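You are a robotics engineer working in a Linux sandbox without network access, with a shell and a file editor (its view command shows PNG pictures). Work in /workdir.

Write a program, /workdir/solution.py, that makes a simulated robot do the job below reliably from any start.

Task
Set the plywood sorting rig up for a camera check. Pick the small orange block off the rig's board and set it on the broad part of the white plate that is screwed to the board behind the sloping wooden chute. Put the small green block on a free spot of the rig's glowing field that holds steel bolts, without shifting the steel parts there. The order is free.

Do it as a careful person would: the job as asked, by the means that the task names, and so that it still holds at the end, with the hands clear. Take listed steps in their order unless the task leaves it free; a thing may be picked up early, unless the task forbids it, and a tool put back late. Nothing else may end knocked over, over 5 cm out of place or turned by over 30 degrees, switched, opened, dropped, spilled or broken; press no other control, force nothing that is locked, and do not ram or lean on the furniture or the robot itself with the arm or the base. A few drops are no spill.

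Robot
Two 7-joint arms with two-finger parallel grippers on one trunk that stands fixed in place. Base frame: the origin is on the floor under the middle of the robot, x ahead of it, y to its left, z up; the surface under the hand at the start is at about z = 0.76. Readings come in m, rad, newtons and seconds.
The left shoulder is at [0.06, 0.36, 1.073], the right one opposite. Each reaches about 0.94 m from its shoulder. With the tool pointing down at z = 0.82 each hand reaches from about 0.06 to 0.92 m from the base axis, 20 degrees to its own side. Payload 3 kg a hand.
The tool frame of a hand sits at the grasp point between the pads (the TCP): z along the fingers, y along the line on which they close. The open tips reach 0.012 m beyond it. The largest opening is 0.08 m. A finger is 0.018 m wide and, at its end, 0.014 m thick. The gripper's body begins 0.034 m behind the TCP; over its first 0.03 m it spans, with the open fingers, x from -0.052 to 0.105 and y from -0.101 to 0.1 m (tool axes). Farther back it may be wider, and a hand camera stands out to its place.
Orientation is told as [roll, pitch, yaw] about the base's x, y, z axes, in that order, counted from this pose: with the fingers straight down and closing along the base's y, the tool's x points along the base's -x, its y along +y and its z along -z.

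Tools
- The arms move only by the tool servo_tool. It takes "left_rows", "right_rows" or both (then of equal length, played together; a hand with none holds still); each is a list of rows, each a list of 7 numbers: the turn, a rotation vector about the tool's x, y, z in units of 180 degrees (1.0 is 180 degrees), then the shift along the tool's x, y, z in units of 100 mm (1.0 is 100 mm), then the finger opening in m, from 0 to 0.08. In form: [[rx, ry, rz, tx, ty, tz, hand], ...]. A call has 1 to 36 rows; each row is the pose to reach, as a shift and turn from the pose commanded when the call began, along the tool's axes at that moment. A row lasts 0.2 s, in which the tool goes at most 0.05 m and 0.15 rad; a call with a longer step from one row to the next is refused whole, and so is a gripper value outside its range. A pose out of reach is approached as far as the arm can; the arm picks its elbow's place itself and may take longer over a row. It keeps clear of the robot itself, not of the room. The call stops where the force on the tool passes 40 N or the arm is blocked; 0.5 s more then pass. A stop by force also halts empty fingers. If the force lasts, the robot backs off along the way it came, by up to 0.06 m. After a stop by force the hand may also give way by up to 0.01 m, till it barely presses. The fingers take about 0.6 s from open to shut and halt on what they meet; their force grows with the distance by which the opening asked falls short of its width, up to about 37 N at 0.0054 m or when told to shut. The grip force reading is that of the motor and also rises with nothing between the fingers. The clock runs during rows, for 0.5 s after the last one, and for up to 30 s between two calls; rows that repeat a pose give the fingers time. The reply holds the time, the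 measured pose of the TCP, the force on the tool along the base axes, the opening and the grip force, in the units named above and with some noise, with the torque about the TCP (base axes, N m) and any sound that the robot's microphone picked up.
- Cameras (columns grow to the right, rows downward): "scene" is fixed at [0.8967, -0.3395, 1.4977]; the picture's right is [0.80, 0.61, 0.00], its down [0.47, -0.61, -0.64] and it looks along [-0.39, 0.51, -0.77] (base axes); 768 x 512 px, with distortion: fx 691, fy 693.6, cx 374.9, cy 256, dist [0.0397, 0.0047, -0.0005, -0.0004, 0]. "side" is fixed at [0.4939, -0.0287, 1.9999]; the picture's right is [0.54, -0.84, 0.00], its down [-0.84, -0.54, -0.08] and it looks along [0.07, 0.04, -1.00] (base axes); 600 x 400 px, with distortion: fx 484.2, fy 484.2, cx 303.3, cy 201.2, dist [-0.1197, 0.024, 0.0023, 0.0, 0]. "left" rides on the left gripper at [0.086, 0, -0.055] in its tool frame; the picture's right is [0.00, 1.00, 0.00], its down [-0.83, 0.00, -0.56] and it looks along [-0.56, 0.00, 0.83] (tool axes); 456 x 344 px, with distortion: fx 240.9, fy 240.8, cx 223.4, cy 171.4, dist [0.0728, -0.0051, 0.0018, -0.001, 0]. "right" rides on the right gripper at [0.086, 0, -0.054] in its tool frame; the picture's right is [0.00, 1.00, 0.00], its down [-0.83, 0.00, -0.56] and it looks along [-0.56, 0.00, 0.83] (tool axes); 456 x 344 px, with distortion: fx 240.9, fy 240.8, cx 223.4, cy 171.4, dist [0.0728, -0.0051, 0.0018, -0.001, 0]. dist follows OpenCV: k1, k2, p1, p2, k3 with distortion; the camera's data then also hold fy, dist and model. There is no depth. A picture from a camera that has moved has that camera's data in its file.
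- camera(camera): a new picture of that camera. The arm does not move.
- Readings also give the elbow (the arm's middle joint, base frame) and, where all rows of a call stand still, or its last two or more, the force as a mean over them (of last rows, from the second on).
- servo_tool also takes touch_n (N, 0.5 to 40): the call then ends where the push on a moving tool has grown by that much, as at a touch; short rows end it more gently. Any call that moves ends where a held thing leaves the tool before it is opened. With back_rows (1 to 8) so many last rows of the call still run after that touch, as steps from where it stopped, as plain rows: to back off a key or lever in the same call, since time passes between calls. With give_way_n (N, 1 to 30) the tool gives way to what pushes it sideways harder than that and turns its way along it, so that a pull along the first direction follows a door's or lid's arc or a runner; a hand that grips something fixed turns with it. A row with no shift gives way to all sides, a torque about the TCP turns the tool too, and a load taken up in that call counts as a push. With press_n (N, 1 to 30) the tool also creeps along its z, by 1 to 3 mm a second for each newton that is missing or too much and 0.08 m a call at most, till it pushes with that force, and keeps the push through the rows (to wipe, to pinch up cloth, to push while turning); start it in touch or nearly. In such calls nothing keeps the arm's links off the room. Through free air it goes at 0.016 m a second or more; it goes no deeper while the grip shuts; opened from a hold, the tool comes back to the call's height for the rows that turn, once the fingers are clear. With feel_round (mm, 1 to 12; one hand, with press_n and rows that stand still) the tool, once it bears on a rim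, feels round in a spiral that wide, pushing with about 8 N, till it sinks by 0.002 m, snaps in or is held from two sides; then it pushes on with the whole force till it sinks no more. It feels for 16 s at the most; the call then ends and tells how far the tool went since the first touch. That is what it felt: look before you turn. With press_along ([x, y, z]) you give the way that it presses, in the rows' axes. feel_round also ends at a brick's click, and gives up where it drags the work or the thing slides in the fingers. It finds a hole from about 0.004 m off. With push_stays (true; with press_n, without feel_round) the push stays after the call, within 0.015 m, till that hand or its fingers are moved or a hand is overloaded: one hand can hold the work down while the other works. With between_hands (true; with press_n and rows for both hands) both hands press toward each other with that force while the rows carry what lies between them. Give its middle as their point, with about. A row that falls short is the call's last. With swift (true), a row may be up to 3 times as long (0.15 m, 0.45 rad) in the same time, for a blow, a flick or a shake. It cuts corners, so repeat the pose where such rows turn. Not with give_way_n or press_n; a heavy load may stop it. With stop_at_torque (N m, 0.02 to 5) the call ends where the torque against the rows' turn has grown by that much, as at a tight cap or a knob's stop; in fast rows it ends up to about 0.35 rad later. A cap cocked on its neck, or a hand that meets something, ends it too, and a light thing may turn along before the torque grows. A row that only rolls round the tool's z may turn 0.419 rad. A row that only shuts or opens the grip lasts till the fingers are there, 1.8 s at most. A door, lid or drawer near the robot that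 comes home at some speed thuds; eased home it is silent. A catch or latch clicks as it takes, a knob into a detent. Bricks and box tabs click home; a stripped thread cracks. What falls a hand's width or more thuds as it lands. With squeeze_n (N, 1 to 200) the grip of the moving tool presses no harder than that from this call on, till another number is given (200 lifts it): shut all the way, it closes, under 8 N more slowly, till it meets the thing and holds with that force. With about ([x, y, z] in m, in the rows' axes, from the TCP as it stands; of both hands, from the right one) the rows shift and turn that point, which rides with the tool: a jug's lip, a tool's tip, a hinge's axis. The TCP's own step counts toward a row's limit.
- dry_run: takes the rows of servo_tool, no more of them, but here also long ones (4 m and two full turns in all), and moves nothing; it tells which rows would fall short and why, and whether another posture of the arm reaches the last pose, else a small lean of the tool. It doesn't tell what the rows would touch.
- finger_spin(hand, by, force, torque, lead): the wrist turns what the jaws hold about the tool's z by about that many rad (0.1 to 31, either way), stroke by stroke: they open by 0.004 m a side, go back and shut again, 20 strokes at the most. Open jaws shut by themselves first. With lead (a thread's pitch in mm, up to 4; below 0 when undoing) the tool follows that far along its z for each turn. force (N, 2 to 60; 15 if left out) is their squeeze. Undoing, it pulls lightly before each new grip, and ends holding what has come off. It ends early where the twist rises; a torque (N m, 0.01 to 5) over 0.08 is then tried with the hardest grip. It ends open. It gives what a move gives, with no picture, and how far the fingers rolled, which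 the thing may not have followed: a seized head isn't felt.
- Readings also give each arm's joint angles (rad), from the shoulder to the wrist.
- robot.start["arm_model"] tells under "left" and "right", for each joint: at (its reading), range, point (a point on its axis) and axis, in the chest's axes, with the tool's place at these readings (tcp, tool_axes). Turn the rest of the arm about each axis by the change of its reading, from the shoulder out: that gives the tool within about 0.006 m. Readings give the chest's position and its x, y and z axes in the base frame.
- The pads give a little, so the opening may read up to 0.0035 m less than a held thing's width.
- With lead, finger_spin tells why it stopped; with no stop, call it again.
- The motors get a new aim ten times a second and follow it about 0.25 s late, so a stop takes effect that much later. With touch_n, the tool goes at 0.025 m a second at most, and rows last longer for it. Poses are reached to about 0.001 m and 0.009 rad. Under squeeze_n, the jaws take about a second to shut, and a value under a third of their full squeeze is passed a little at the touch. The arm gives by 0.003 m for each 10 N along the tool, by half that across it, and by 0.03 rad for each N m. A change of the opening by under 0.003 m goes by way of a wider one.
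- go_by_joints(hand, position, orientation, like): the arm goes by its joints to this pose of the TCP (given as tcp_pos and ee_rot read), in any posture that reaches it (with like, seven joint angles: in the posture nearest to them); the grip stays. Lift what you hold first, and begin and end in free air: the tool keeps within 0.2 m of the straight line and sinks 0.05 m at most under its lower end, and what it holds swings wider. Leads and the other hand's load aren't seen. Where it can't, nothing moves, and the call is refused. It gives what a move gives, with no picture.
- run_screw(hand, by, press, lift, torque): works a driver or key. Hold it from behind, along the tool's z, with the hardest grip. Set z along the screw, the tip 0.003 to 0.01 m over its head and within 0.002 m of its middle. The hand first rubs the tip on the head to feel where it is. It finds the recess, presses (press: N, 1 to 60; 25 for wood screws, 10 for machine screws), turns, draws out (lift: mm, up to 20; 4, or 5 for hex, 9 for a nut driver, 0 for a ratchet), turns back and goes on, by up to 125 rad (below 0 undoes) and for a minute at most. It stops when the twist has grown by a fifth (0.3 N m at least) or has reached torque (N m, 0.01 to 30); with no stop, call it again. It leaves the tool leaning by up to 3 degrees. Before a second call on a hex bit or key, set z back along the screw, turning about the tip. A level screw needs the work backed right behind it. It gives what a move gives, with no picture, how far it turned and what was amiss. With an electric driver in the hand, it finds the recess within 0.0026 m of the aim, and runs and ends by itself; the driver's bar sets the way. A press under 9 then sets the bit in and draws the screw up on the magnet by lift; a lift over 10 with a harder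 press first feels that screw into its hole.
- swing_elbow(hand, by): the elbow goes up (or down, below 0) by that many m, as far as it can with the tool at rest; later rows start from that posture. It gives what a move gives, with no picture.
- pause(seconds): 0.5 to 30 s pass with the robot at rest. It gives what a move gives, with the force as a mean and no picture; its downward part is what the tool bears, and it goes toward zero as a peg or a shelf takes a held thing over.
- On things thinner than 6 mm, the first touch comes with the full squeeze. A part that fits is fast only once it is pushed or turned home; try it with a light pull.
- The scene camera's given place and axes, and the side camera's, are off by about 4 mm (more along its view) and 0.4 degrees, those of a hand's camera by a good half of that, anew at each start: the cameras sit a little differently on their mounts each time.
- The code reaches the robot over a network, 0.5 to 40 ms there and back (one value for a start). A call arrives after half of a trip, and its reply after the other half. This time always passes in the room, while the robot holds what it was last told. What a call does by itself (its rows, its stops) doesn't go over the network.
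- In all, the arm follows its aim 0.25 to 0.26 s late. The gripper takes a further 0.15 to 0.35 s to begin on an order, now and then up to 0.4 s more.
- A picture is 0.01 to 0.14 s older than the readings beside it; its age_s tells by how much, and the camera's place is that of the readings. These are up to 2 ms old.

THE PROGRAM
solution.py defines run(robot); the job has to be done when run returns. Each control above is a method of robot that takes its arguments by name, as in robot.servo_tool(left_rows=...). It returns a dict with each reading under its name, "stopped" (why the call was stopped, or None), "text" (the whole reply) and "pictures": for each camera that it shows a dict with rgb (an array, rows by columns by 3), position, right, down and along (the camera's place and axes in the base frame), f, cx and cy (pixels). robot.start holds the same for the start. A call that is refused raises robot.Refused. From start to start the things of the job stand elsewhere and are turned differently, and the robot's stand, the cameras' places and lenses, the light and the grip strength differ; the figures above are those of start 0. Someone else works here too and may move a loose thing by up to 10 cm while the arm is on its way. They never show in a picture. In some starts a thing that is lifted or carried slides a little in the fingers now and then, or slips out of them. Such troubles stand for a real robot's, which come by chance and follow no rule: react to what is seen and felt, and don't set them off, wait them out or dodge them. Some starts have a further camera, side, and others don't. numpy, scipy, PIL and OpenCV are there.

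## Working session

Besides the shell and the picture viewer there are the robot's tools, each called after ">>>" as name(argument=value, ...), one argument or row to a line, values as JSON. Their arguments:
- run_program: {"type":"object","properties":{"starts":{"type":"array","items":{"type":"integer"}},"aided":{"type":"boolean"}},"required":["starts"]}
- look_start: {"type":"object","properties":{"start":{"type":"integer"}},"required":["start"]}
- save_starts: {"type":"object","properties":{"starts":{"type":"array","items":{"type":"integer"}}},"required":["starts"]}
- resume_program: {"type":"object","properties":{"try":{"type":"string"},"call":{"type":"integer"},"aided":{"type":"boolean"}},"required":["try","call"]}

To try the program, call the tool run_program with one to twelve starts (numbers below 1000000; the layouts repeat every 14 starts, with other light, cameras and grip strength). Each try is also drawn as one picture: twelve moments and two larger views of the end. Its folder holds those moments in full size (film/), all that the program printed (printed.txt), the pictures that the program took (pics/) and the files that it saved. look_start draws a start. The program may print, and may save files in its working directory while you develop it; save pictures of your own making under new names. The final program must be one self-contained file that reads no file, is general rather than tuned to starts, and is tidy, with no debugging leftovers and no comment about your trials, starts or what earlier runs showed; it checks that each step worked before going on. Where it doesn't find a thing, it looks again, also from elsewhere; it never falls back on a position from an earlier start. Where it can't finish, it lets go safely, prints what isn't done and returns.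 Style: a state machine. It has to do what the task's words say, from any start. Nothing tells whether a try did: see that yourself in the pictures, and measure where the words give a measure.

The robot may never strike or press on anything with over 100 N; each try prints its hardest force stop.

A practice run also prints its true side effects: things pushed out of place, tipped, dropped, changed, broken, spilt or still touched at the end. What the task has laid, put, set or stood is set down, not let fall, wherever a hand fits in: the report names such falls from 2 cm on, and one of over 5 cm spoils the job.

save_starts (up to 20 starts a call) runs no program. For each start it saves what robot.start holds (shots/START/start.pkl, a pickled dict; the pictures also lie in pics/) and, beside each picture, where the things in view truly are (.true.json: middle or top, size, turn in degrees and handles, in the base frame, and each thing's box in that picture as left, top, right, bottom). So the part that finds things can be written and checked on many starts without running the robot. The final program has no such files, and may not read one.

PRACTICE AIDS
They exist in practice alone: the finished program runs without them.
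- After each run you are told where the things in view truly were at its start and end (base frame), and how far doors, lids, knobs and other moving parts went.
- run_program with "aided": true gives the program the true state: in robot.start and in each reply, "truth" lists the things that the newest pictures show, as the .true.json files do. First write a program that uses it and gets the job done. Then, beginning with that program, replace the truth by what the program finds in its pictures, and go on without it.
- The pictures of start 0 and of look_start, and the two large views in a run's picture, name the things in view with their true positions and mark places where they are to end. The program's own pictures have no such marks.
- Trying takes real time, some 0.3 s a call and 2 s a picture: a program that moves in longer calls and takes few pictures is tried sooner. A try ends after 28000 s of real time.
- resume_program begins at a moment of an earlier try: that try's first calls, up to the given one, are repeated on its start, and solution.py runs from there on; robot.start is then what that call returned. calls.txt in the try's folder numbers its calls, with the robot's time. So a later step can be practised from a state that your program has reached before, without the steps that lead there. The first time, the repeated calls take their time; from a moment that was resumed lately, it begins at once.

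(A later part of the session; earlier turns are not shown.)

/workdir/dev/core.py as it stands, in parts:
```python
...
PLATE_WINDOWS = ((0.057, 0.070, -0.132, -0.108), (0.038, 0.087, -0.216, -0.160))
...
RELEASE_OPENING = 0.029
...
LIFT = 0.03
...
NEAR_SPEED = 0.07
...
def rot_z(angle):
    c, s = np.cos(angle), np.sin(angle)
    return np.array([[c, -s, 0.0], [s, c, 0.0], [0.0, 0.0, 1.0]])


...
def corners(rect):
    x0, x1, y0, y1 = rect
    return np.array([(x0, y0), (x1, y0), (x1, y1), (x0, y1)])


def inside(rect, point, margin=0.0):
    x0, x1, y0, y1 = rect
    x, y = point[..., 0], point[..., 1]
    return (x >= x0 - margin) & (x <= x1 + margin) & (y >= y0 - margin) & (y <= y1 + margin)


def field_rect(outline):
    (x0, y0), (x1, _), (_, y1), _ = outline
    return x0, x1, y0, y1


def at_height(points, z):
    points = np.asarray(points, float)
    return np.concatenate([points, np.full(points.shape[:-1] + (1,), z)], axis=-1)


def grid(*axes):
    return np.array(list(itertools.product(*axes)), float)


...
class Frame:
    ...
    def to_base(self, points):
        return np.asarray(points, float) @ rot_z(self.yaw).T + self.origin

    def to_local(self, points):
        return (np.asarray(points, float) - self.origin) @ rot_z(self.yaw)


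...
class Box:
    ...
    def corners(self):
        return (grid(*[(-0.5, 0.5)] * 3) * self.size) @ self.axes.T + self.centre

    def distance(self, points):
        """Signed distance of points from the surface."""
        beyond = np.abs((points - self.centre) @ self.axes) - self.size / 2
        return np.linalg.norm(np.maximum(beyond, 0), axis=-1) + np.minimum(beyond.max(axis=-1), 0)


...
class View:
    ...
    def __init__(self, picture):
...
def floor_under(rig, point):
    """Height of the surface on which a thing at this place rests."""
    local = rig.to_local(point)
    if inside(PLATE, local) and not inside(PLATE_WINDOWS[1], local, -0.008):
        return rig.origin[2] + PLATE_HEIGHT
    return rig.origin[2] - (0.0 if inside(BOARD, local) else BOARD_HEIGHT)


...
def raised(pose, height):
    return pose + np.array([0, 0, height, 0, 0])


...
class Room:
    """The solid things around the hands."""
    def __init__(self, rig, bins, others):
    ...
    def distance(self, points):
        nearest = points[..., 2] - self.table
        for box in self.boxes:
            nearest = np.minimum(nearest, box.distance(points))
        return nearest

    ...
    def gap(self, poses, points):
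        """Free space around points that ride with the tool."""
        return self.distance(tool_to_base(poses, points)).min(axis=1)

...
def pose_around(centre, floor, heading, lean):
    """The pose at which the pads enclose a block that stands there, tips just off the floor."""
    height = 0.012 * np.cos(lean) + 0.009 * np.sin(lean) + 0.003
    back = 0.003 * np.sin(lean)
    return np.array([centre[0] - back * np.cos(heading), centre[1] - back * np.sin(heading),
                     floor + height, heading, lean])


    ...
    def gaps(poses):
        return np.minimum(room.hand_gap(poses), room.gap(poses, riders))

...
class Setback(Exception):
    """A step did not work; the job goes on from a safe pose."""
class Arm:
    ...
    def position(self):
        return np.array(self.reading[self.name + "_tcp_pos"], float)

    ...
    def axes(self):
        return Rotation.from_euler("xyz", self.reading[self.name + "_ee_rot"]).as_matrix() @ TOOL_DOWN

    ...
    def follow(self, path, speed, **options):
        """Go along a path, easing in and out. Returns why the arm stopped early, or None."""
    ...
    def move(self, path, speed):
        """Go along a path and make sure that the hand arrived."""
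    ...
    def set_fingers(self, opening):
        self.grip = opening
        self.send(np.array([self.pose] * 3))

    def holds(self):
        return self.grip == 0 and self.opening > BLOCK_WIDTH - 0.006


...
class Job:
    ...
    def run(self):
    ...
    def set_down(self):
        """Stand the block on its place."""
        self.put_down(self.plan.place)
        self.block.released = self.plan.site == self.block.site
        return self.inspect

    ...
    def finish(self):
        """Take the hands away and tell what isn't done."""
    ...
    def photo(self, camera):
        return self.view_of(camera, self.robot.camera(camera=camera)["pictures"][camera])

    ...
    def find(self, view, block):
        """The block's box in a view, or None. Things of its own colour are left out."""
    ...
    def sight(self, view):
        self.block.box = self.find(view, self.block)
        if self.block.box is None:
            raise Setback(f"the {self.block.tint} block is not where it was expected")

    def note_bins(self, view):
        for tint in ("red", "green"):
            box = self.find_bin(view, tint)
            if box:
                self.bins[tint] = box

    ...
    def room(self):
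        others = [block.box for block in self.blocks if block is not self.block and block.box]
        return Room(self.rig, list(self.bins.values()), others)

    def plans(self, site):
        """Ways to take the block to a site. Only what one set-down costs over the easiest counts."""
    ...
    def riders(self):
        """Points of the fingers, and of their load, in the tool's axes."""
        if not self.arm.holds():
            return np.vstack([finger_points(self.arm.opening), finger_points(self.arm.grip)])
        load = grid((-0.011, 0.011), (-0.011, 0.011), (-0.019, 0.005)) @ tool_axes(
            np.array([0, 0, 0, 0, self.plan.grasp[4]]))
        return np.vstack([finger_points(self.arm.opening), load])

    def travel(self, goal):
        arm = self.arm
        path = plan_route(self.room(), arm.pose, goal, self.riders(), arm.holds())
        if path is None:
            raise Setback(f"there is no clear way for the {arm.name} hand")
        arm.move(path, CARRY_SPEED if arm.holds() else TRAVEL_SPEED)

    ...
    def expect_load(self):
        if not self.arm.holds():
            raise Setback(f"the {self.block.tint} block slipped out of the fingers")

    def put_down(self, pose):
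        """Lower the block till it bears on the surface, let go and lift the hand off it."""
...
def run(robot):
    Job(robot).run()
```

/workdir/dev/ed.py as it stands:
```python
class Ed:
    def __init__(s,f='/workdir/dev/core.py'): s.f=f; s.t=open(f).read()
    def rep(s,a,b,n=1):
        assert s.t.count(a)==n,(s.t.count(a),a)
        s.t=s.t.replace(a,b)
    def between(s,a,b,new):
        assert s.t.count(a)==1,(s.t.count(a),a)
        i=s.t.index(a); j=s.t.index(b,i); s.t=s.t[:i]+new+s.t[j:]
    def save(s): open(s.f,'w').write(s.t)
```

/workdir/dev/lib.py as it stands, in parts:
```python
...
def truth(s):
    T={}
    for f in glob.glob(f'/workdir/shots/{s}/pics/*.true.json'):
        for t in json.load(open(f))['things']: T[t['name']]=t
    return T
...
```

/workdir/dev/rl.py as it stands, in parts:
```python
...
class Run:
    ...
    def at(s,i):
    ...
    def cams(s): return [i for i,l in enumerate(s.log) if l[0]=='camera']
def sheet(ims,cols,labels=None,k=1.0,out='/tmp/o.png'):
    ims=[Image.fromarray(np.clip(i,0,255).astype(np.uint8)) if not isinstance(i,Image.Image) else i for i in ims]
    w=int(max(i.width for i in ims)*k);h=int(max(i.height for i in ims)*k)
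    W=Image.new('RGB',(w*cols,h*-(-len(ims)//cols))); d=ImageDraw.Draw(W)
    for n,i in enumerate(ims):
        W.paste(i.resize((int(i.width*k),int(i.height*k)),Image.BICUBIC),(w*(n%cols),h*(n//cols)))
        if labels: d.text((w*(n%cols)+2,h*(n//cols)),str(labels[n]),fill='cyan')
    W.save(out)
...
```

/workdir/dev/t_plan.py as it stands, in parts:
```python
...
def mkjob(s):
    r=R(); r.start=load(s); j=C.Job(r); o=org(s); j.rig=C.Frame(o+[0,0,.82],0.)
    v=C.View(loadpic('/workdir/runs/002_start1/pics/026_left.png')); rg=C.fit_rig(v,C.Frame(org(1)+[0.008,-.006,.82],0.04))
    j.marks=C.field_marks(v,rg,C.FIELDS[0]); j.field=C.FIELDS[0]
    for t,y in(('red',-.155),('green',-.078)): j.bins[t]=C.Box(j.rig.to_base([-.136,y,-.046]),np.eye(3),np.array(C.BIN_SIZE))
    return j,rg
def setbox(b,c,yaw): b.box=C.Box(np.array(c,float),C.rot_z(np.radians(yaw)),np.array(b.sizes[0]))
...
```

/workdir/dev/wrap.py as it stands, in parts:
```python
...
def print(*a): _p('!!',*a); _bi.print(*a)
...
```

View /workdir/runs/007_start102/film.png

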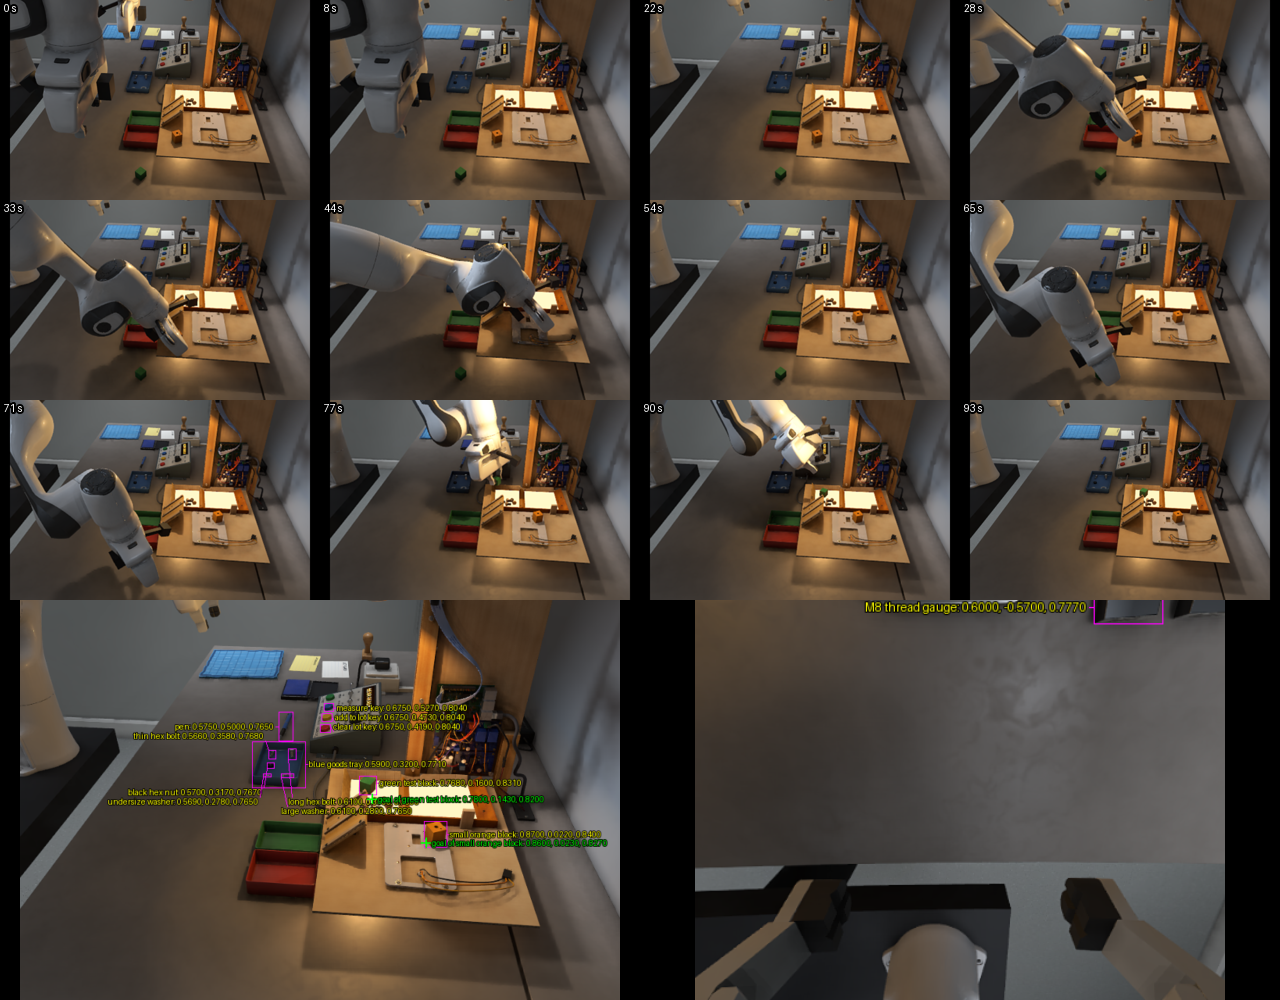

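```bash
cd /workdir && cat runs/007_start102/trace.txt | cut -c1-200; ls runs/007_start102 runs/007_start102/film; cat dev/lib.py
```

```text
>> survey None
   [1] 7.6 left n=30 tcp=[0.4492, 0.4006, 1.0399] op=0.0801 F=[-1.1, 0.1, 0.4] q=[0.43, -0.63, -0.55, 2.73, -0.43, 0.8, -2.93]  
   [2] 14.1 right n=30 tcp=[0.4497, -0.4, 1.0398] op=0.0802 F=[0.1, -1.0, 0.4] q=[0.43, -0.63, -0.56, 2.73, -0.43, 0.8, -2.93]  
   [3] 17.5 left n=13 tcp=[0.7349, 0.1672, 0.9307] op=0.0801 F=[-0.4, 0.0, -0.7] q=[0.37, 0.49, -0.07, 2.02, 0.24, 0.03, -3.34]  
   [4] camera {'camera': 'left'} []
      rig [0.7812 0.1443 0.82  ] -0.004 {'left': [1.8, 1.8, -0.8], 'right': [2.0, -0.8, -2.5]} 928 {'red': (array([-0.136, -0.158, -0.046]), np.float64(-0.01)), 'green': (array([-0.137, -0.079, -0.046
>> choose None
>> inspect orange
   [5] 21.8 left n=13 tcp=[0.4497, 0.4, 1.0405] op=0.0801 F=[-0.7, -0.3, -0.2] q=[0.23, -0.58, -0.35, 2.74, -0.25, 0.76, -3.06]  
   [6] 25.5 right n=15 tcp=[0.7317, -0.077, 0.9414] op=0.0802 F=[0.1, -1.4, 0.0] q=[0.52, 0.53, -0.11, 1.92, 0.22, 0.1, -3.3]  
   [7] camera {'camera': 'right'} []
      box [ 0.7522 -0.0676  0.8335] 24.1 [0.022 0.022 0.027] False
>> decide orange
   [8] dry: every row is in reach
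      plan right plate [ 0.7506 -0.0683  0.838 ] [24. 35.] [ 0.0844 -0.1247  0.025 ] [25. 35.] 0.046 1.3
>> approach orange
   [9] 28.0 right n=4 tcp=[0.7186, -0.0827, 0.8982] op=0.0699 F=[-0.4, 0.4, -0.2] q=[0.39, 0.58, 0.03, 1.97, 0.09, -0.03, -3.26]  
   [10] camera {'camera': 'right'} []
      box [ 0.7524 -0.0673  0.8335] 27.7 [0.022 0.022 0.027] False
>> grasp orange
   [11] 30.4 right n=7 tcp=[0.7537, -0.0689, 0.8728] op=0.0458 F=[-0.2, -0.3, 0.0] q=[0.38, 0.72, 0.02, 1.8, 0.06, 0.01, -3.23]  
   [12] 33.1 right n=11 tcp=[0.7491, -0.0666, 0.8386] op=0.0458 F=[0.3, 0.9, -0.4] q=[0.39, 0.79, 0.02, 1.78, 0.05, -0.04, -3.21]  
   [13] 34.6 right n=3 tcp=[0.7488, -0.0665, 0.8395] op=0.0218 F=[0.4, 0.7, 2.8] q=[0.39, 0.79, 0.02, 1.79, 0.04, -0.04, -3.21]  
   [14] 36.2 right n=5 tcp=[0.7507, -0.069, 0.8681] op=0.0218 F=[0.8, -0.6, -0.6] q=[0.38, 0.72, 0.03, 1.81, 0.03, 0.0, -3.2]  
>> carry orange
   [15] 38.5 right n=9 tcp=[0.8337, 0.003, 0.8944] op=0.0217 F=[-0.7, -0.2, -0.4] q=[0.47, 0.98, -0.04, 1.24, 0.05, 0.32, -3.16]  
>> aim orange
   [16] camera {'camera': 'right'} []
   [17] 40.0 right n=4 tcp=[0.8651, 0.0222, 0.8752] op=0.0217 F=[0.8, 0.0, 0.6] q=[0.46, 1.2, -0.03, 0.87, 0.04, 0.45, -3.15]  
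      plan right plate [ 0.7508 -0.068   0.838 ] [24. 35.] [ 0.0843 -0.1235  0.025 ] [25. 35.] 0.046 1.3
>> set_down orange
   [18] 44.2 right n=22 tcp=[0.8657, 0.021, 0.8465] op=0.0217 F=[0.7, -0.2, 0.2] q=[0.44, 1.28, -0.01, 0.82, 0.03, 0.43, -3.17] stopped in row 18 (right hand): the force on the tool changed by as much
   [19] 45.8 right n=3 tcp=[0.8656, 0.0203, 0.8465] op=0.0287 F=[0.6, 0.6, 0.4] q=[0.45, 1.27, -0.01, 0.82, 0.03, 0.44, -3.16]  
   [20] 47.4 right n=5 tcp=[0.8668, 0.0205, 0.8874] op=0.0287 F=[1.1, 0.7, -0.1] q=[0.44, 1.18, -0.01, 0.88, 0.02, 0.46, -3.16]  
>> inspect orange
   [21] 48.7 right n=4 tcp=[0.8462, 0.011, 0.9497] op=0.0799 F=[0.8, 0.3, 0.0] q=[0.44, 0.95, 0.0, 1.14, 0.0, 0.44, -3.14]  
   [22] camera {'camera': 'right'} []
      box [0.8703 0.0228 0.8405] 25.1 [0.022 0.022 0.027] True
>> choose orange
>> inspect green
   [23] 53.5 right n=19 tcp=[0.4492, -0.3977, 1.0399] op=0.0799 F=[0.5, -0.5, 0.0] q=[0.19, -0.57, -0.3, 2.75, -0.22, 0.76, -3.08]  
   [24] 58.0 left n=19 tcp=[0.6475, -0.1384, 0.9002] op=0.0801 F=[0.3, 0.3, 0.0] q=[0.65, 0.71, 0.05, 1.72, -0.13, 0.12, -3.04]  
   [25] camera {'camera': 'left'} []
      box [ 0.6615 -0.1509  0.771 ] 53.1 [0.022 0.022 0.022] False
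>> decide green
   [26] dry: every row is in reach
      plan left field [ 0.6608 -0.1514  0.777 ] [33. 16.] [-0.0172  0.0209  0.017 ] [-30.  16.] 0.046 2.5
>> approach green
   [27] 62.9 left n=14 tcp=[0.6298, -0.172, 0.8369] op=0.07 F=[0.2, 0.0, -0.2] q=[1.07, 1.06, -0.42, 1.13, 0.1, 0.95, -1.77]  
   [28] camera {'camera': 'left'} []
      box [ 0.6611 -0.1512  0.771 ] 53.5 [0.022 0.022 0.022] False
>> grasp green
   [29] 65.0 left n=7 tcp=[0.6626, -0.1526, 0.812] op=0.0459 F=[0.2, 0.1, 0.7] q=[1.0, 1.16, -0.43, 1.02, 0.15, 0.96, -1.82]  
   [30] 67.7 left n=11 tcp=[0.6592, -0.1512, 0.7773] op=0.0459 F=[-0.8, 0.7, -0.4] q=[0.99, 1.21, -0.42, 1.01, 0.14, 0.92, -1.81]  
   [31] 69.4 left n=3 tcp=[0.6595, -0.1511, 0.7778] op=0.0214 F=[0.2, -0.3, 1.2] q=[1.0, 1.21, -0.42, 1.02, 0.14, 0.91, -1.8]  
   [32] 70.9 left n=5 tcp=[0.6589, -0.1514, 0.8055] op=0.0214 F=[0.6, 0.2, 0.1] q=[1.0, 1.15, -0.42, 1.04, 0.13, 0.94, -1.81]  
>> carry green
   [33] 77.3 left n=28 tcp=[0.7371, 0.1814, 0.8715] op=0.0214 F=[0.0, -0.2, 1.1] q=[-0.02, 0.63, 0.28, 1.82, -0.17, 0.44, -3.34]  
>> aim green
   [34] camera {'camera': 'left'} []
   [35] 78.9 left n=4 tcp=[0.7624, 0.1671, 0.8668] op=0.0214 F=[-0.7, -0.2, 0.4] q=[0.01, 0.71, 0.27, 1.69, -0.18, 0.5, -3.32]  
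      plan left field [ 0.6604 -0.1517  0.777 ] [33. 16.] [-0.0172  0.0209  0.017 ] [-30.  16.] 0.046 2.5
>> set_down green
   [36] 83.0 left n=21 tcp=[0.7645, 0.1638, 0.8379] op=0.0214 F=[0.3, -0.4, 0.5] q=[0.03, 0.77, 0.26, 1.67, -0.2, 0.46, -3.3] stopped in row 18 (left hand): the force on the tool changed by as much as
   [37] 84.6 left n=3 tcp=[0.7645, 0.1638, 0.8379] op=0.0295 F=[0.7, 0.6, 0.3] q=[0.03, 0.77, 0.26, 1.67, -0.2, 0.46, -3.3]  
   [38] 86.1 left n=5 tcp=[0.7637, 0.1653, 0.8778] op=0.0295 F=[0.1, 0.4, 0.3] q=[0.0, 0.7, 0.29, 1.69, -0.2, 0.52, -3.31]  
>> inspect green
   [39] 89.5 left n=14 tcp=[0.7435, 0.1685, 0.9402] op=0.0803 F=[0.4, 0.3, 0.1] q=[0.31, 0.52, -0.08, 2.06, -0.24, -0.25, -2.9]  
   [40] camera {'camera': 'left'} []
      box [0.769  0.1623 0.831 ] 62.4 [0.022 0.022 0.022] True
>> choose green
>> review green
   [41] camera {'camera': 'left'} []
>> choose green
>> finish green
   [42] 93.2 left n=13 tcp=[0.4509, 0.3997, 1.0389] op=0.0803 F=[-0.8, -1.0, -0.2] q=[-0.02, -0.55, -0.09, 2.75, -0.05, 0.74, -3.21]  
!! The orange block is on the plate.
!! The green block is on the field.
runs/007_start102:
calls.txt
film
film.png
log.pkl
pics
printed.txt
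solution.py
trace.txt

runs/007_start102/film:
00_0s.png
01_8s.png
02_22s.png
03_28s.png
04_33s.png
05_44s.png
06_54s.png
07_65s.png
08_71s.png
09_77s.png
10_90s.png
11_93s.png
import pickle,json,glob,numpy as np,cv2
from PIL import Image,ImageDraw
def load(s): return pickle.load(open(f'/workdir/shots/{s}/start.pkl','rb'))
def truth(s):
    T={}
    for f in glob.glob(f'/workdir/shots/{s}/pics/*.true.json'):
        for t in json.load(open(f))['things']: T[t['name']]=t
    return T
def org(s):
    t=truth(s)['near light field']['top']; return np.array([t[0],t[1],0])
def KR(p):
    K=np.array([[p['f'],0,p['cx']],[0,p.get('fy',p['f']),p['cy']],[0,0,1.]])
    R=np.array([p['right'],p['down'],p['along']],float)
    return K,np.array(p.get('dist',np.zeros(5)),float),R,np.array(p['position'],float)
def proj(p,X):
    K,d,R,c=KR(p); X=np.asarray(X,float); q=(X-c)@R.T
    x=q[...,0]/q[...,2]; y=q[...,1]/q[...,2]; r2=x*x+y*y
    g=1+d[0]*r2+d[1]*r2**2+d[4]*r2**3
    xd=x*g+2*d[2]*x*y+d[3]*(r2+2*x*x); yd=y*g+d[2]*(r2+2*y*y)+2*d[3]*x*y
    return np.stack([K[0,0]*xd+K[0,2],K[1,1]*yd+K[1,2]],-1)
def ray(p,uv):
    K,d,R,c=KR(p); n=cv2.undistortPoints(np.array(uv,float).reshape(-1,1,2),K,d).reshape(-1,2)
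    v=np.c_[n,np.ones(len(n))]@R
    return c,v/np.linalg.norm(v,axis=1)[:,None]
def tri(obs):
    A=np.zeros((3,3));b=np.zeros(3);L=[]
    for s,c,uv in obs:
        p=load(s)['pictures'][c]; o,v=ray(p,uv); o=o-org(s); v=v[0]
        M=np.eye(3)-np.outer(v,v);A+=M;b+=M@o;L.append((M,o))
    X=np.linalg.solve(A,b)
    return X.round(4),[round(float(np.linalg.norm(M@(X-o))),4) for M,o in L]
def ortho(p,o,z,xr,yr,res):
    xs=np.arange(xr[1],xr[0],-res); ys=np.arange(yr[1],yr[0],-res)
    X,Y=np.meshgrid(xs,ys,indexing='ij')
    uv=proj(p,np.stack([X+o[0],Y+o[1],X*0+z],-1)).astype(np.float32)
    return cv2.remap(p['rgb'],uv[...,0],uv[...,1],cv2.INTER_CUBIC)
def zoom(img,box,k,step=20):
    im=Image.fromarray(img).crop(box).resize(((box[2]-box[0])*k,(box[3]-box[1])*k),Image.BICUBIC)
    d=ImageDraw.Draw(im)
    for u in range((box[0]//step+1)*step,box[2],step):
        d.text(((u-box[0]+.5)*k+2,0),str(u),fill='cyan')
        for v in range((box[1]//step+1)*step,box[3],step):
            x,y=(u-box[0]+.5)*k,(v-box[1]+.5)*k
            d.line([x-2,y,x+2,y],fill='cyan');d.line([x,y-2,x,y+2],fill='cyan')
    for v in range((box[1]//step+1)*step,box[3],step): d.text((0,(v-box[1]+.5)*k),str(v),fill='cyan')
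    return im
def loadpic(f):
    p=json.load(open(f[:-4]+'.json')); p['rgb']=np.array(Image.open(f).convert('RGB'))
    for k in ('position','right','down','along'): p[k]=np.array(p[k])
    return p
def gridded(p,o,z,xr,yr,res,step=.01):
    im=Image.fromarray(ortho(p,o,z,xr,yr,res)); d=ImageDraw.Draw(im)
    for x in np.arange(np.ceil(xr[0]/step)*step,xr[1],step):
        d.text((0,(xr[1]-x)/res),f'{x*1000:.0f}',fill='blue')
        for y in np.arange(np.ceil(yr[0]/step)*step,yr[1],step):
            u,v=(yr[1]-y)/res,(xr[1]-x)/res
            d.ellipse([u-1,v-1,u+1,v+1],fill='blue')
    for y in np.arange(np.ceil(yr[0]/step)*step,yr[1],step): d.text(((yr[1]-y)/res,0),f'{y*1000:.0f}',fill='blue')
    return im
```

```bash
cd /workdir && for d in runs/007_*; do echo "$d: $(grep -E 'box ' $d/trace.txt | sed -E 's/ +box //; s/\[0.022 0.022 0.02[27]\]//; s/False//; s/  +/ /g' | tr '\n' '|')"; done; for d in runs/007_*; do echo "$d: $(grep -oE 'op=0.02[0-4][0-9]*' $d/trace.txt | tr '\n' ' ')"; done; cat runs/007_start102/calls.txt | head -20; cat runs/007_start102/printed.txt
```

```text
runs/007_start100: [ 0.7526 -0.0694 0.8335] 23.3 |[ 0.7526 -0.0678 0.8335] 27.6 |[0.8663 0.0197 0.8405] 23.8 True|[ 0.6482 -0.1262 0.771 ] 59.9 |[ 0.6483 -0.1261 0.771 ] 60.3 |[0.7625 0.1663 0.831 ] 60.1 True|
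runs/007_start101: [ 0.702 -0.0191 0.8335] 24.4 |[ 0.7015 -0.0183 0.8335] 24.2 |[0.818 0.0722 0.8405] 18.8 True|[ 0.6156 -0.0517 0.771 ] 87.2 |[ 0.615 -0.052 0.771] 87.7 |[0.7131 0.2145 0.831 ] 60.1 True|
runs/007_start102: [ 0.7522 -0.0676 0.8335] 24.1 |[ 0.7524 -0.0673 0.8335] 27.7 |[0.8703 0.0228 0.8405] 25.1 True|[ 0.6615 -0.1509 0.771 ] 53.1 |[ 0.6611 -0.1512 0.771 ] 53.5 |[0.769 0.1623 0.831 ] 62.4 True|
runs/007_start103: [ 0.752 -0.069 0.8335] 25.3 |[ 0.7518 -0.0684 0.8335] 27.7 |[0.8673 0.0192 0.8405] 24.2 True|[ 0.6674 -0.0865 0.771 ] 63.6 |[ 0.6681 -0.0859 0.771 ] 63.6 |[0.7643 0.1645 0.831 ] 60.1 True|
runs/007_start104: [ 0.7027 -0.1197 0.8335] 25.5 |[ 0.703 -0.1193 0.8335] 26.0 |[ 0.8157 -0.03 0.8405] 21.5 True|[ 0.6187 -0.1387 0.771 ] 48.6 |[ 0.6183 -0.1384 0.771 ] 50.1 |[0.7173 0.1113 0.831 ] 59.8 True|
runs/007_start105: [ 0.7528 -0.0691 0.8335] 24.0 |[ 0.7527 -0.0683 0.8335] 27.4 |[0.868 0.0197 0.8405] 24.7 True|[ 0.5939 -0.1257 0.771 ] 41.8 |[ 0.5936 -0.1258 0.771 ] 41.5 |[0.7684 0.1638 0.831 ] 59.8 True|
runs/007_start106: [ 0.7022 -0.0193 0.8335] 24.5 |[ 0.7021 -0.0192 0.8335] 24.0 |[0.8174 0.0691 0.8405] 18.7 True|[ 0.5549 -0.0406 0.771 ] 8.7 |[ 0.5546 -0.0403 0.771 ] 9.7 |[0.7152 0.2158 0.831 ] 59.8 True|
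runs/007_start107: [ 0.703 -0.119 0.8335] 24.2 |[ 0.7027 -0.1186 0.8335] 25.0 |[ 0.8176 -0.029 0.8405] 22.2 True|[ 0.5518 -0.159 0.771 ] 14.9 |[ 0.5511 -0.1587 0.771 ] 14.8 |[0.7168 0.1157 0.831 ] 59.4 True|
runs/007_start108: [ 0.7025 -0.0692 0.8335] 24.3 |[ 0.7019 -0.0683 0.8335] 25.5 |[0.8176 0.0222 0.8405] 26.6 True|[ 0.5507 -0.1356 0.771 ] 84.7 |[ 0.5493 -0.1354 0.771 ] 84.9 |[0.7144 0.1645 0.831 ] 59.4 True|
runs/007_start109: [ 0.7019 -0.0696 0.8335] 23.7 |[ 0.7017 -0.0692 0.8335] 25.0 |[0.8172 0.0196 0.8405] 27.4 True|[ 0.6116 -0.1582 0.771 ] 35.6 |[ 0.6117 -0.1576 0.771 ] 35.8 |[0.715 0.1622 0.831 ] 61.2 True|
runs/007_start100: op=0.0213 op=0.0213 op=0.0213 op=0.0213 op=0.0213 op=0.0216 op=0.0216 op=0.0216 op=0.0216 op=0.0216 
runs/007_start101: op=0.0214 op=0.0214 op=0.0214 op=0.0214 op=0.0214 op=0.0213 op=0.0213 op=0.0213 op=0.0213 op=0.0213 
runs/007_start102: op=0.0218 op=0.0218 op=0.0217 op=0.0217 op=0.0217 op=0.0214 op=0.0214 op=0.0214 op=0.0214 op=0.0214 
runs/007_start103: op=0.0214 op=0.0214 op=0.0214 op=0.0217 op=0.0217 op=0.0215 op=0.0215 op=0.0215 op=0.0215 op=0.0215 
runs/007_start104: op=0.0212 op=0.0212 op=0.0212 op=0.0212 op=0.0212 op=0.0215 op=0.0215 op=0.0215 op=0.0215 op=0.0215 
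runs/007_start105: op=0.0217 op=0.0217 op=0.0217 op=0.0217 op=0.0217 op=0.0216 op=0.0216 op=0.0216 op=0.0216 op=0.0216 
runs/007_start106: op=0.0219 op=0.0219 op=0.0219 op=0.0219 op=0.0218 op=0.0214 op=0.0214 op=0.0214 op=0.0214 op=0.0214 
runs/007_start107: op=0.0217 op=0.0216 op=0.0216 op=0.0216 op=0.0216 op=0.0214 op=0.0214 op=0.0214 op=0.0214 op=0.0214 
runs/007_start108: op=0.0216 op=0.0216 op=0.0216 op=0.0216 op=0.0216 op=0.0211 op=0.0211 op=0.021 op=0.021 op=0.021 
runs/007_start109: op=0.0216 op=0.0214 op=0.0214 op=0.0214 op=0.0214 op=0.0213 op=0.0213 op=0.0213 op=0.0213 op=0.0213 
1 7.6 s servo_tool
2 14.1 s servo_tool
3 17.5 s servo_tool
4 17.5 s camera
5 21.8 s servo_tool
6 25.5 s servo_tool
7 25.6 s camera
8 26.7 s dry_run
9 28.0 s servo_tool
10 28.1 s camera
11 30.4 s servo_tool
12 33.1 s servo_tool
13 34.6 s servo_tool
14 36.2 s servo_tool
15 38.5 s servo_tool
16 38.6 s camera
17 40.0 s servo_tool
18 44.2 s servo_tool
19 45.8 s servo_tool
20 47.4 s servo_tool
The orange block is on the plate.
The green block is on the field.
```

```bash
cd /workdir/dev && cat > /tmp/a.py <<'E'
import sys; sys.path.insert(0,'/workdir/dev')
from rl import *
ims=[];L=[]
for d in ['007_start100','007_start102','007_start105']:
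    r=Run(d)
    for i in r.cams():
        if r.log[i][3][0]=='aim': ims.append(r.at(i).rgb); L.append((d,i))
sheet(ims,2,L,1.3)
E
python3 /tmp/a.py
```

```text
(no output)
```

View /tmp/o.png

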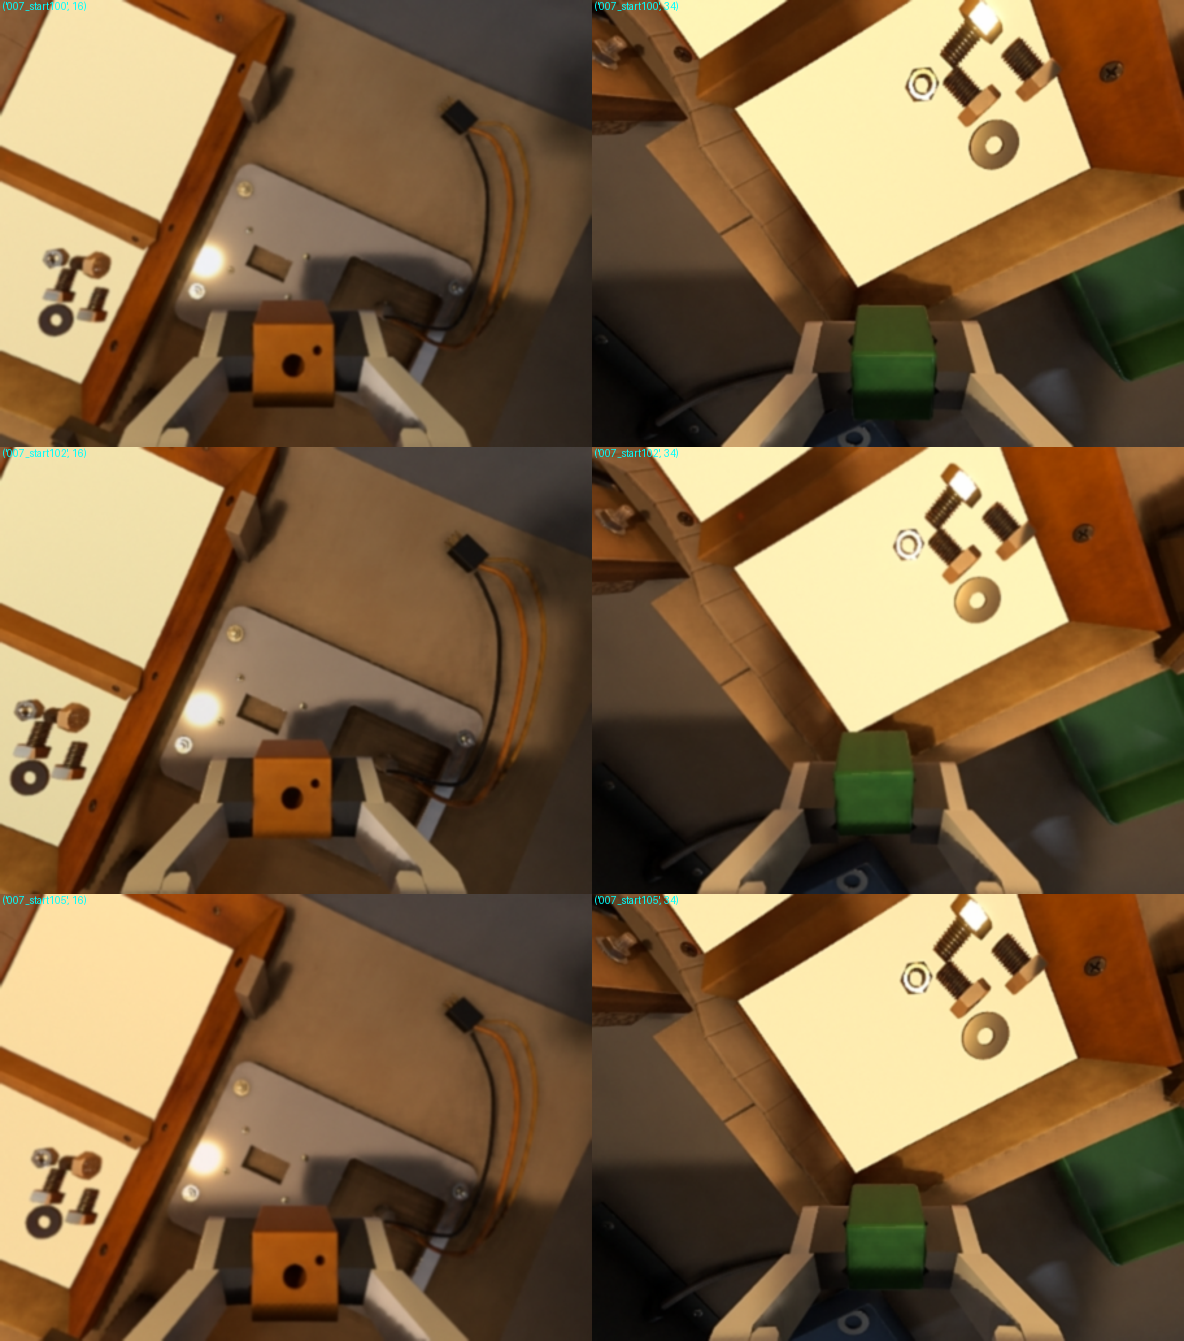

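```bash
cd /workdir/dev && cp core.py core_v1.py && cat t_plan.py && cat > /tmp/e.py <<'E'
import sys; sys.path.insert(0,'/workdir/dev')
from ed import Ed
e=Ed()
e.rep("from scipy.optimize import least_squares\n","from scipy.optimize import least_squares\nfrom scipy.spatial import KDTree\n")
e.rep("CLUTTER_HEIGHT = 0.028\n","CLUTTER_HEIGHT = 0.028\nPART_HEIGHT = 0.012\n")
# steel parts are obstacles for the fingers
e.rep('''    def __init__(self, rig, bins, others):
        self.rig, self.bins = rig, bins
''','''    def __init__(self, rig, bins, others, marks):
        self.rig, self.bins = rig, bins
        self.parts = KDTree(rig.to_base(np.vstack(
            [at_height(marks[:, :2], z) for z in np.linspace(0, PART_HEIGHT, 4)])))
''')
e.rep('''        gaps = [box.distance(places).min(axis=1) for box in self.boxes
                if box.corners()[:, 2].max() > floor + 0.002]
        return np.min(gaps, axis=0)
''','''        gaps = [box.distance(places) for box in self.boxes
                if box.corners()[:, 2].max() > floor + 0.002]
        gaps.append(self.parts.query(places, distance_upper_bound=0.02)[0])
        return np.min(gaps, axis=(0, 2))
''')
e.rep("return Room(self.rig, list(self.bins.values()), others)","return Room(self.rig, list(self.bins.values()), others, self.marks)")
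e.rep("        self.rig = self.plate = self.field = self.marks = None\n        self.block = self.plan = None\n",
      "        self.rig = self.plate = self.field = self.block = self.plan = None\n        self.marks = np.zeros((0, 3))\n")
e.rep('''        return bool(inside(field_rect(self.field), rig.to_local(block.box.corners()), 0.001).all())
''','''        return bool(inside(field_rect(self.field), rig.to_local(block.box.corners()), 0.001).all()
                    and block.box.distance(rig.to_base(self.marks + (0, 0, 0.003))).min() > 0)
''')
e.rep('"""Measure the place and the block in the hand in one picture, and go above the place."""','"""Measure the place anew with the hand that holds the block, and go above it."""')
e.rep('''        self.sight(self.photo(self.arm.name))
        shift =''','''        self.sight(self.photo(self.arm.name))
        shift =''')
e.rep('''                self.note_bins(view)
                self.sight(view)
''','''                self.sight(view)
''')
e.rep('''    def sight(self, view):
''','''    def sight(self, view):
        self.note_bins(view)
''')
e.between('''    def set_down(self):''','''    def finish(self):''','''    def set_down(self):
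        """Lower the block till it bears on its place, and let go."""
        place = self.plan.place
        touched = self.arm.follow([raised(place, -0.008)], 0.01, touch_n=3)
        self.expect_load()
        if not touched or self.arm.position[2] > place[2] + 0.014:
            raise Setback(f"the {self.block.tint} block does not bear on the {self.plan.site}")
        self.let_go()
        self.block.released = self.plan.site == self.block.site
        self.reviewed = False
        return self.inspect

    def review(self):
        """See that the block that was placed first still stands where it did."""
        self.reviewed = True
        view = self.photo(self.arm.name)
        for block in self.blocks:
            if block.placed and block is not self.block:
                box = self.find(view, block)
                block.placed = bool(box and np.linalg.norm(box.centre - block.box.centre) < 0.008)
        return self.choose

    def recover(self):
        """Get the hand empty and clear."""
        arm = self.arm
        try:
            if arm.grip == 0:
                arm.set_fingers(0.0)
                if arm.holds():
                    self.put_back()
                self.expect_below()
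            if self.room().gap(arm.pose[None], self.riders())[0] < 0.03:
                arm.move(raised(arm.pose, 0.045), NEAR_SPEED)
        except (Setback, self.robot.Refused) as setback:
            print(f"recover: {setback}")
        return self.choose

''')
e.between('''    def put_down(self, pose):''','''def run(robot):''','''    def expect_below(self):
        """Note that the block is to be looked for under the hand."""
        size, place = self.block.box.size, self.arm.position
        place[2] = floor_under(self.rig, place) + size[2] / 2
        self.block.box = Box(place, rot_z(self.arm.pose[3]), size)

    def let_go(self):
        arm = self.arm
        self.expect_below()
        arm.set_fingers(max(RELEASE_OPENING, arm.opening + 0.007))
        arm.move(raised(arm.pose, 0.04), NEAR_SPEED)

    def put_back(self):
        """Set the block down where it was taken from, or else right here."""
        try:
            self.travel(raised(self.plan.grasp, LIFT))
        except Setback as setback:
            print(f"put_back: {setback}")
        pose = self.arm.pose
        self.arm.follow([pose_around(pose, self.room().table - 0.008, *pose[3:])], 0.012, touch_n=3)
        self.let_go()


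''')
e.rep('''                if arm.holds():
                    self.put_back()
                self.expect_below()
''','''                self.expect_below()
            if arm.holds():
                self.put_back()
''')
e.save()
E
python3 /tmp/e.py && python3 t_plan.py
```

```text
import sys,time
from lib import *
import core as C
class R: 
    Refused=RuntimeError
def mkjob(s):
    r=R(); r.start=load(s); j=C.Job(r); o=org(s); j.rig=C.Frame(o+[0,0,.82],0.)
    v=C.View(loadpic('/workdir/runs/002_start1/pics/026_left.png')); rg=C.fit_rig(v,C.Frame(org(1)+[0.008,-.006,.82],0.04))
    j.marks=C.field_marks(v,rg,C.FIELDS[0]); j.field=C.FIELDS[0]
    for t,y in(('red',-.155),('green',-.078)): j.bins[t]=C.Box(j.rig.to_base([-.136,y,-.046]),np.eye(3),np.array(C.BIN_SIZE))
    return j,rg
def setbox(b,c,yaw): b.box=C.Box(np.array(c,float),C.rot_z(np.radians(yaw)),np.array(b.sizes[0]))
if __name__=='__main__':
  for s in range(14):
    j,rg=mkjob(s);T=truth(s)
    if s==0: print(rg,len(j.marks))
    for b,n in zip(j.blocks,('small orange block','green test block')):
        setbox(b,T[n]['centre'],T[n]['yaw']); j.block=b; j.arm=j.arms[b.hand]; t=time.time()
        P=sorted(j.plans(b.site)+j.plans('table'),key=lambda p:p.cost); dt=time.time()-t
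        if not P: print(s,b.tint,'NONE'); continue
        p=P[0]; a=p.arm; rm=j.room(); two=np.array([p.grasp,p.place])
        print(s,b.tint,a.name,p.site,f'{p.cost:.1f}',len(P),'h/l',np.degrees(p.grasp[3:]).round(),'z',(p.grasp[2]-b.box.foot).round(3),'op',p.opening,'skew',round(C.wrap(np.degrees(p.grasp[3])-T[n]['yaw'],90)),'place',(j.rig.to_local(p.place[:3])*1000)[:2].round(),np.degrees(p.place[3]).round(),'gap',(rm.hand_gap(two)*1000).round(),'f',(rm.side_gap(two[:1],C.finger_points(p.opening),b.box.foot)*1000).round(),'str',(1000*C.stretch_left(a.shoulder,two)).round(),f'{dt:.1f}s')
        b.box=None
Frame(origin=array([0.780452  , 0.14445617, 0.82      ]), yaw=np.float64(-0.002224210585806142)) 895
0 orange right plate 0.1 16 h/l [28. 25.] z 0.018 op 0.046 skew 0 place [  85. -125.] 27.0 gap [17. 20.] f [10.] str [175.  37.] 1.1s
0 green left field 0.8 11 h/l [-4. 16.] z 0.017 op 0.046 skew 0 place [-12.  18.] -25.0 gap [15. 13.] f [14.] str [112. 170.] 2.2s
1 orange right plate 1.1 12 h/l [28. 35.] z 0.018 op 0.046 skew 0 place [  84. -125.] 25.0 gap [21.  9.] f [9.] str [148.  12.] 0.9s
1 green left field 1.3 9 h/l [29. 16.] z 0.017 op 0.046 skew 0 place [-12.  18.] -25.0 gap [15. 13.] f [40.] str [ 68. 122.] 1.8s
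2 orange right plate 1.1 12 h/l [28. 35.] z 0.018 op 0.046 skew 0 place [  84. -125.] 25.0 gap [21.  9.] f [9.] str [148.  13.] 0.8s
2 green left field 1.4 9 h/l [-20.  16.] z 0.017 op 0.046 skew 10 place [-12.  18.] -25.0 gap [14. 13.] f [29.] str [ 84. 122.] 1.9s
3 orange right plate 0.3 16 h/l [28. 30.] z 0.018 op 0.046 skew 0 place [  85. -125.] 20.0 gap [19. 15.] f [10.] str [164.  24.] 1.2s
3 green left field 0.8 9 h/l [-3. 16.] z 0.017 op 0.046 skew 0 place [-12.  18.] -25.0 gap [15. 13.] f [11.] str [148. 182.] 2.5s
4 orange right plate 1.1 12 h/l [28. 35.] z 0.018 op 0.046 skew 0 place [  84. -125.] 25.0 gap [21.  9.] f [9.] str [148.  12.] 1.1s
4 green left field 2.5 9 h/l [-17.  20.] z 0.017 op 0.046 skew 20 place [-12.  18.] -30.0 gap [ 9. 16.] f [17.] str [ 66. 131.] 2.5s
5 orange right plate 1.1 12 h/l [28. 35.] z 0.018 op 0.046 skew 0 place [  84. -125.] 25.0 gap [21.  9.] f [9.] str [148.  12.] 1.0s
5 green left table 7.4 6 h/l [-11.  16.] z 0.022 op 0.034 skew 15 place [-241. -240.] -22.0 gap [11. 15.] f [3.] str [ 93. 181.] 2.1s
6 orange right plate 0.1 16 h/l [28. 25.] z 0.018 op 0.046 skew 0 place [  85. -125.] 24.0 gap [17. 22.] f [10.] str [194.  58.] 1.0s
6 green left field 5.0 10 h/l [34. 25.] z 0.018 op 0.04 skew -15 place [-13.  18.] -30.0 gap [ 5. 19.] f [4.] str [ 67. 176.] 2.3s
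7 orange right plate 1.1 12 h/l [28. 35.] z 0.018 op 0.046 skew 0 place [  84. -125.] 25.0 gap [21.  9.] f [9.] str [148.  12.] 0.9s
7 green left field 0.7 9 h/l [-48.  16.] z 0.017 op 0.046 skew 0 place [-12.  18.] -25.0 gap [15. 13.] f [34.] str [128. 122.] 2.1s
8 orange right plate 0.4 16 h/l [28. 30.] z 0.018 op 0.046 skew 0 place [  85. -125.] 20.0 gap [19. 15.] f [10.] str [164.  23.] 1.1s
8 green left field 1.7 9 h/l [ 9. 16.] z 0.017 op 0.034 skew 0 place [-12.  18.] -25.0 gap [15. 13.] f [7.] str [194. 182.] 2.0s
9 orange right plate 0.1 16 h/l [28. 25.] z 0.018 op 0.046 skew 0 place [  85. -125.] 24.0 gap [17. 22.] f [10.] str [194.  59.] 1.0s
9 green left field 1.2 12 h/l [15. 16.] z 0.017 op 0.046 skew 0 place [-12.  18.] -25.0 gap [15. 13.] f [19.] str [109. 154.] 2.3s
10 orange right plate 0.1 16 h/l [28. 25.] z 0.018 op 0.046 skew 0 place [  85. -125.] 27.0 gap [17. 20.] f [10.] str [175.  37.] 1.1s
10 green left field 0.9 11 h/l [-5. 16.] z 0.017 op 0.046 skew 0 place [-12.  18.] -25.0 gap [15. 13.] f [40.] str [139. 169.] 2.1s
11 orange right plate 0.1 16 h/l [28. 25.] z 0.018 op 0.046 skew 0 place [  85. -125.] 27.0 gap [17. 20.] f [10.] str [175.  37.] 1.1s
11 green left field 1.5 11 h/l [36. 16.] z 0.017 op 0.046 skew 0 place [-12.  18.] -25.0 gap [15. 13.] f [43.] str [ 53. 169.] 2.1s
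12 orange right plate 0.4 16 h/l [28. 30.] z 0.018 op 0.046 skew 0 place [  85. -125.] 20.0 gap [19. 15.] f [10.] str [163.  23.] 1.0s
12 green left field 0.7 9 h/l [-28.  16.] z 0.017 op 0.046 skew 0 place [-12.  18.] -25.0 gap [15. 13.] f [45.] str [140. 181.] 1.9s
13 orange right plate 0.1 16 h/l [28. 25.] z 0.018 op 0.046 skew 0 place [  85. -125.] 27.0 gap [17. 20.] f [10.] str [175.  37.] 1.0s
13 green left field 1.6 11 h/l [27. 16.] z 0.017 op 0.04 skew 0 place [-12.  18.] -25.0 gap [15. 13.] f [7.] str [135. 169.] 2.0s
```

```bash
cd /workdir/dev && nproc && cat > t_sweep.py <<'E'
import os; os.environ['OMP_NUM_THREADS']='1'; os.environ['OPENBLAS_NUM_THREADS']='1'
from t_plan import *
from multiprocessing import Pool
J={}
def one(i):
    rng=np.random.default_rng(i); s=int(rng.integers(14)); k=i%2
    if s not in J: J[s]=mkjob(s)[0]
    j=J[s]; T=truth(s); b=j.blocks[k]; j.blocks[1-k].box=None; j.block=b; j.arm=j.arms[b.hand]
    t=T[('small orange block','green test block')[k]]
    while True:
        a=rng.uniform(0,6.3); c=np.array(t['centre'])+rng.uniform(.03,.1)*np.array([np.cos(a),np.sin(a),0])
        setbox(b,c,t['yaw']+rng.uniform(-45,45)); rm=j.room()
        if abs(C.floor_under(j.rig,c)-b.box.foot)>.002: continue
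        if k==0 and not C.inside(C.BOARD,j.rig.to_local(c),-.008): continue
        P=(C.grid(*[np.linspace(-.5,.5,5)]*3)*b.box.size)@b.box.axes.T+c
        g=min(x.distance(P).min() for x in rm.boxes if x.corners()[:,2].max()>b.box.foot+.002)
        if g>.003 and all(x.distance(c)>0 for x in rm.bins): break
    P=sorted(j.plans(b.site)+j.plans('table'),key=lambda p:p.cost)
    return s,k,j.rig.to_local(c),np.degrees(b.box.yaw)%90,g,(P[0].site,P[0].arm.name,P[0].cost) if P else None
if __name__=='__main__':
    with Pool() as p: R=p.map(one,range(int(sys.argv[1])))
    im=Image.new('RGB',(900,800),'white'); d=ImageDraw.Draw(im)
    f=lambda x,y:(100-y*1800,250-x*1500)
    for r in (C.BOARD,C.PLATE,C.CHUTE,C.TRAY,C.PLATE_WINDOWS[1],(-.188,-.084,-.192,-.118),(-.188,-.084,-.115,-.041)): d.polygon([f(*p) for p in C.corners(r)],outline='black')
    for s,k,c,y,g,p in R:
        u,v=f(*c[:2]); d.ellipse([u-3,v-3,u+3,v+3],fill='red' if not p else 'orange' if p[0]=='table' else 'green')
        if not p: print(s,k,c.round(3),round(y),round(g,3))
    for k in (0,1): print(k,[sum((r[5][0] if r[5] else None)==n for r in R if r[1]==k) for n in ('plate','field','table',None)])
    im.save('/tmp/o.png')
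E
timeout 560 python3 t_sweep.py 400
```

```text
2
11 1 [-0.112 -0.214 -0.049] 43 0.007
10 1 [-0.143 -0.22  -0.049] 73 0.015
0 1 [-0.125 -0.214 -0.049] 70 0.008
3 0 [-0.005 -0.185  0.013] 49 0.004
1 0 [-0.059 -0.181  0.013] 14 0.005
6 0 [-0.064 -0.184  0.013] 32 0.006
7 0 [-0.015 -0.179  0.013] 12 0.005
13 0 [-0.007 -0.176  0.013] 11 0.004
6 0 [-0.043 -0.183  0.013] 28 0.005
3 1 [-0.15  -0.218 -0.049] 32 0.011
2 0 [-0.012 -0.185  0.013] 33 0.009
1 1 [-0.113 -0.21  -0.049] 16 0.005
9 0 [-0.011 -0.18   0.013] 42 0.004
1 0 [-0.01  -0.179  0.013] 33 0.005
7 0 [-0.036 -0.179  0.013] 79 0.003
4 0 [ 0.038 -0.241  0.013] 1 0.006
5 0 [-0.026 -0.181  0.013] 7 0.005
3 0 [-0.004 -0.191  0.013] 80 0.007
11 1 [-0.116 -0.22  -0.049] 28 0.013
1 1 [-0.149 -0.21  -0.049] 78 0.005
3 0 [-0.013 -0.177  0.013] 17 0.003
9 1 [-0.138 -0.223 -0.049] 78 0.018
2 1 [-0.118 -0.22  -0.049] 54 0.012
2 1 [-0.14  -0.22  -0.049] 42 0.012
3 1 [-0.052 -0.298 -0.049] 51 0.011
0 1 [-0.098 -0.214 -0.049] 85 0.006
4 1 [-0.141 -0.214 -0.049] 1 0.01
0 1 [-0.031 -0.302 -0.049] 28 0.015
2 0 [-0.006 -0.186  0.013] 39 0.005
2 1 [-0.068 -0.296 -0.049] 87 0.012
0 [164, 0, 21, 15]
1 [0, 180, 5, 15]
```

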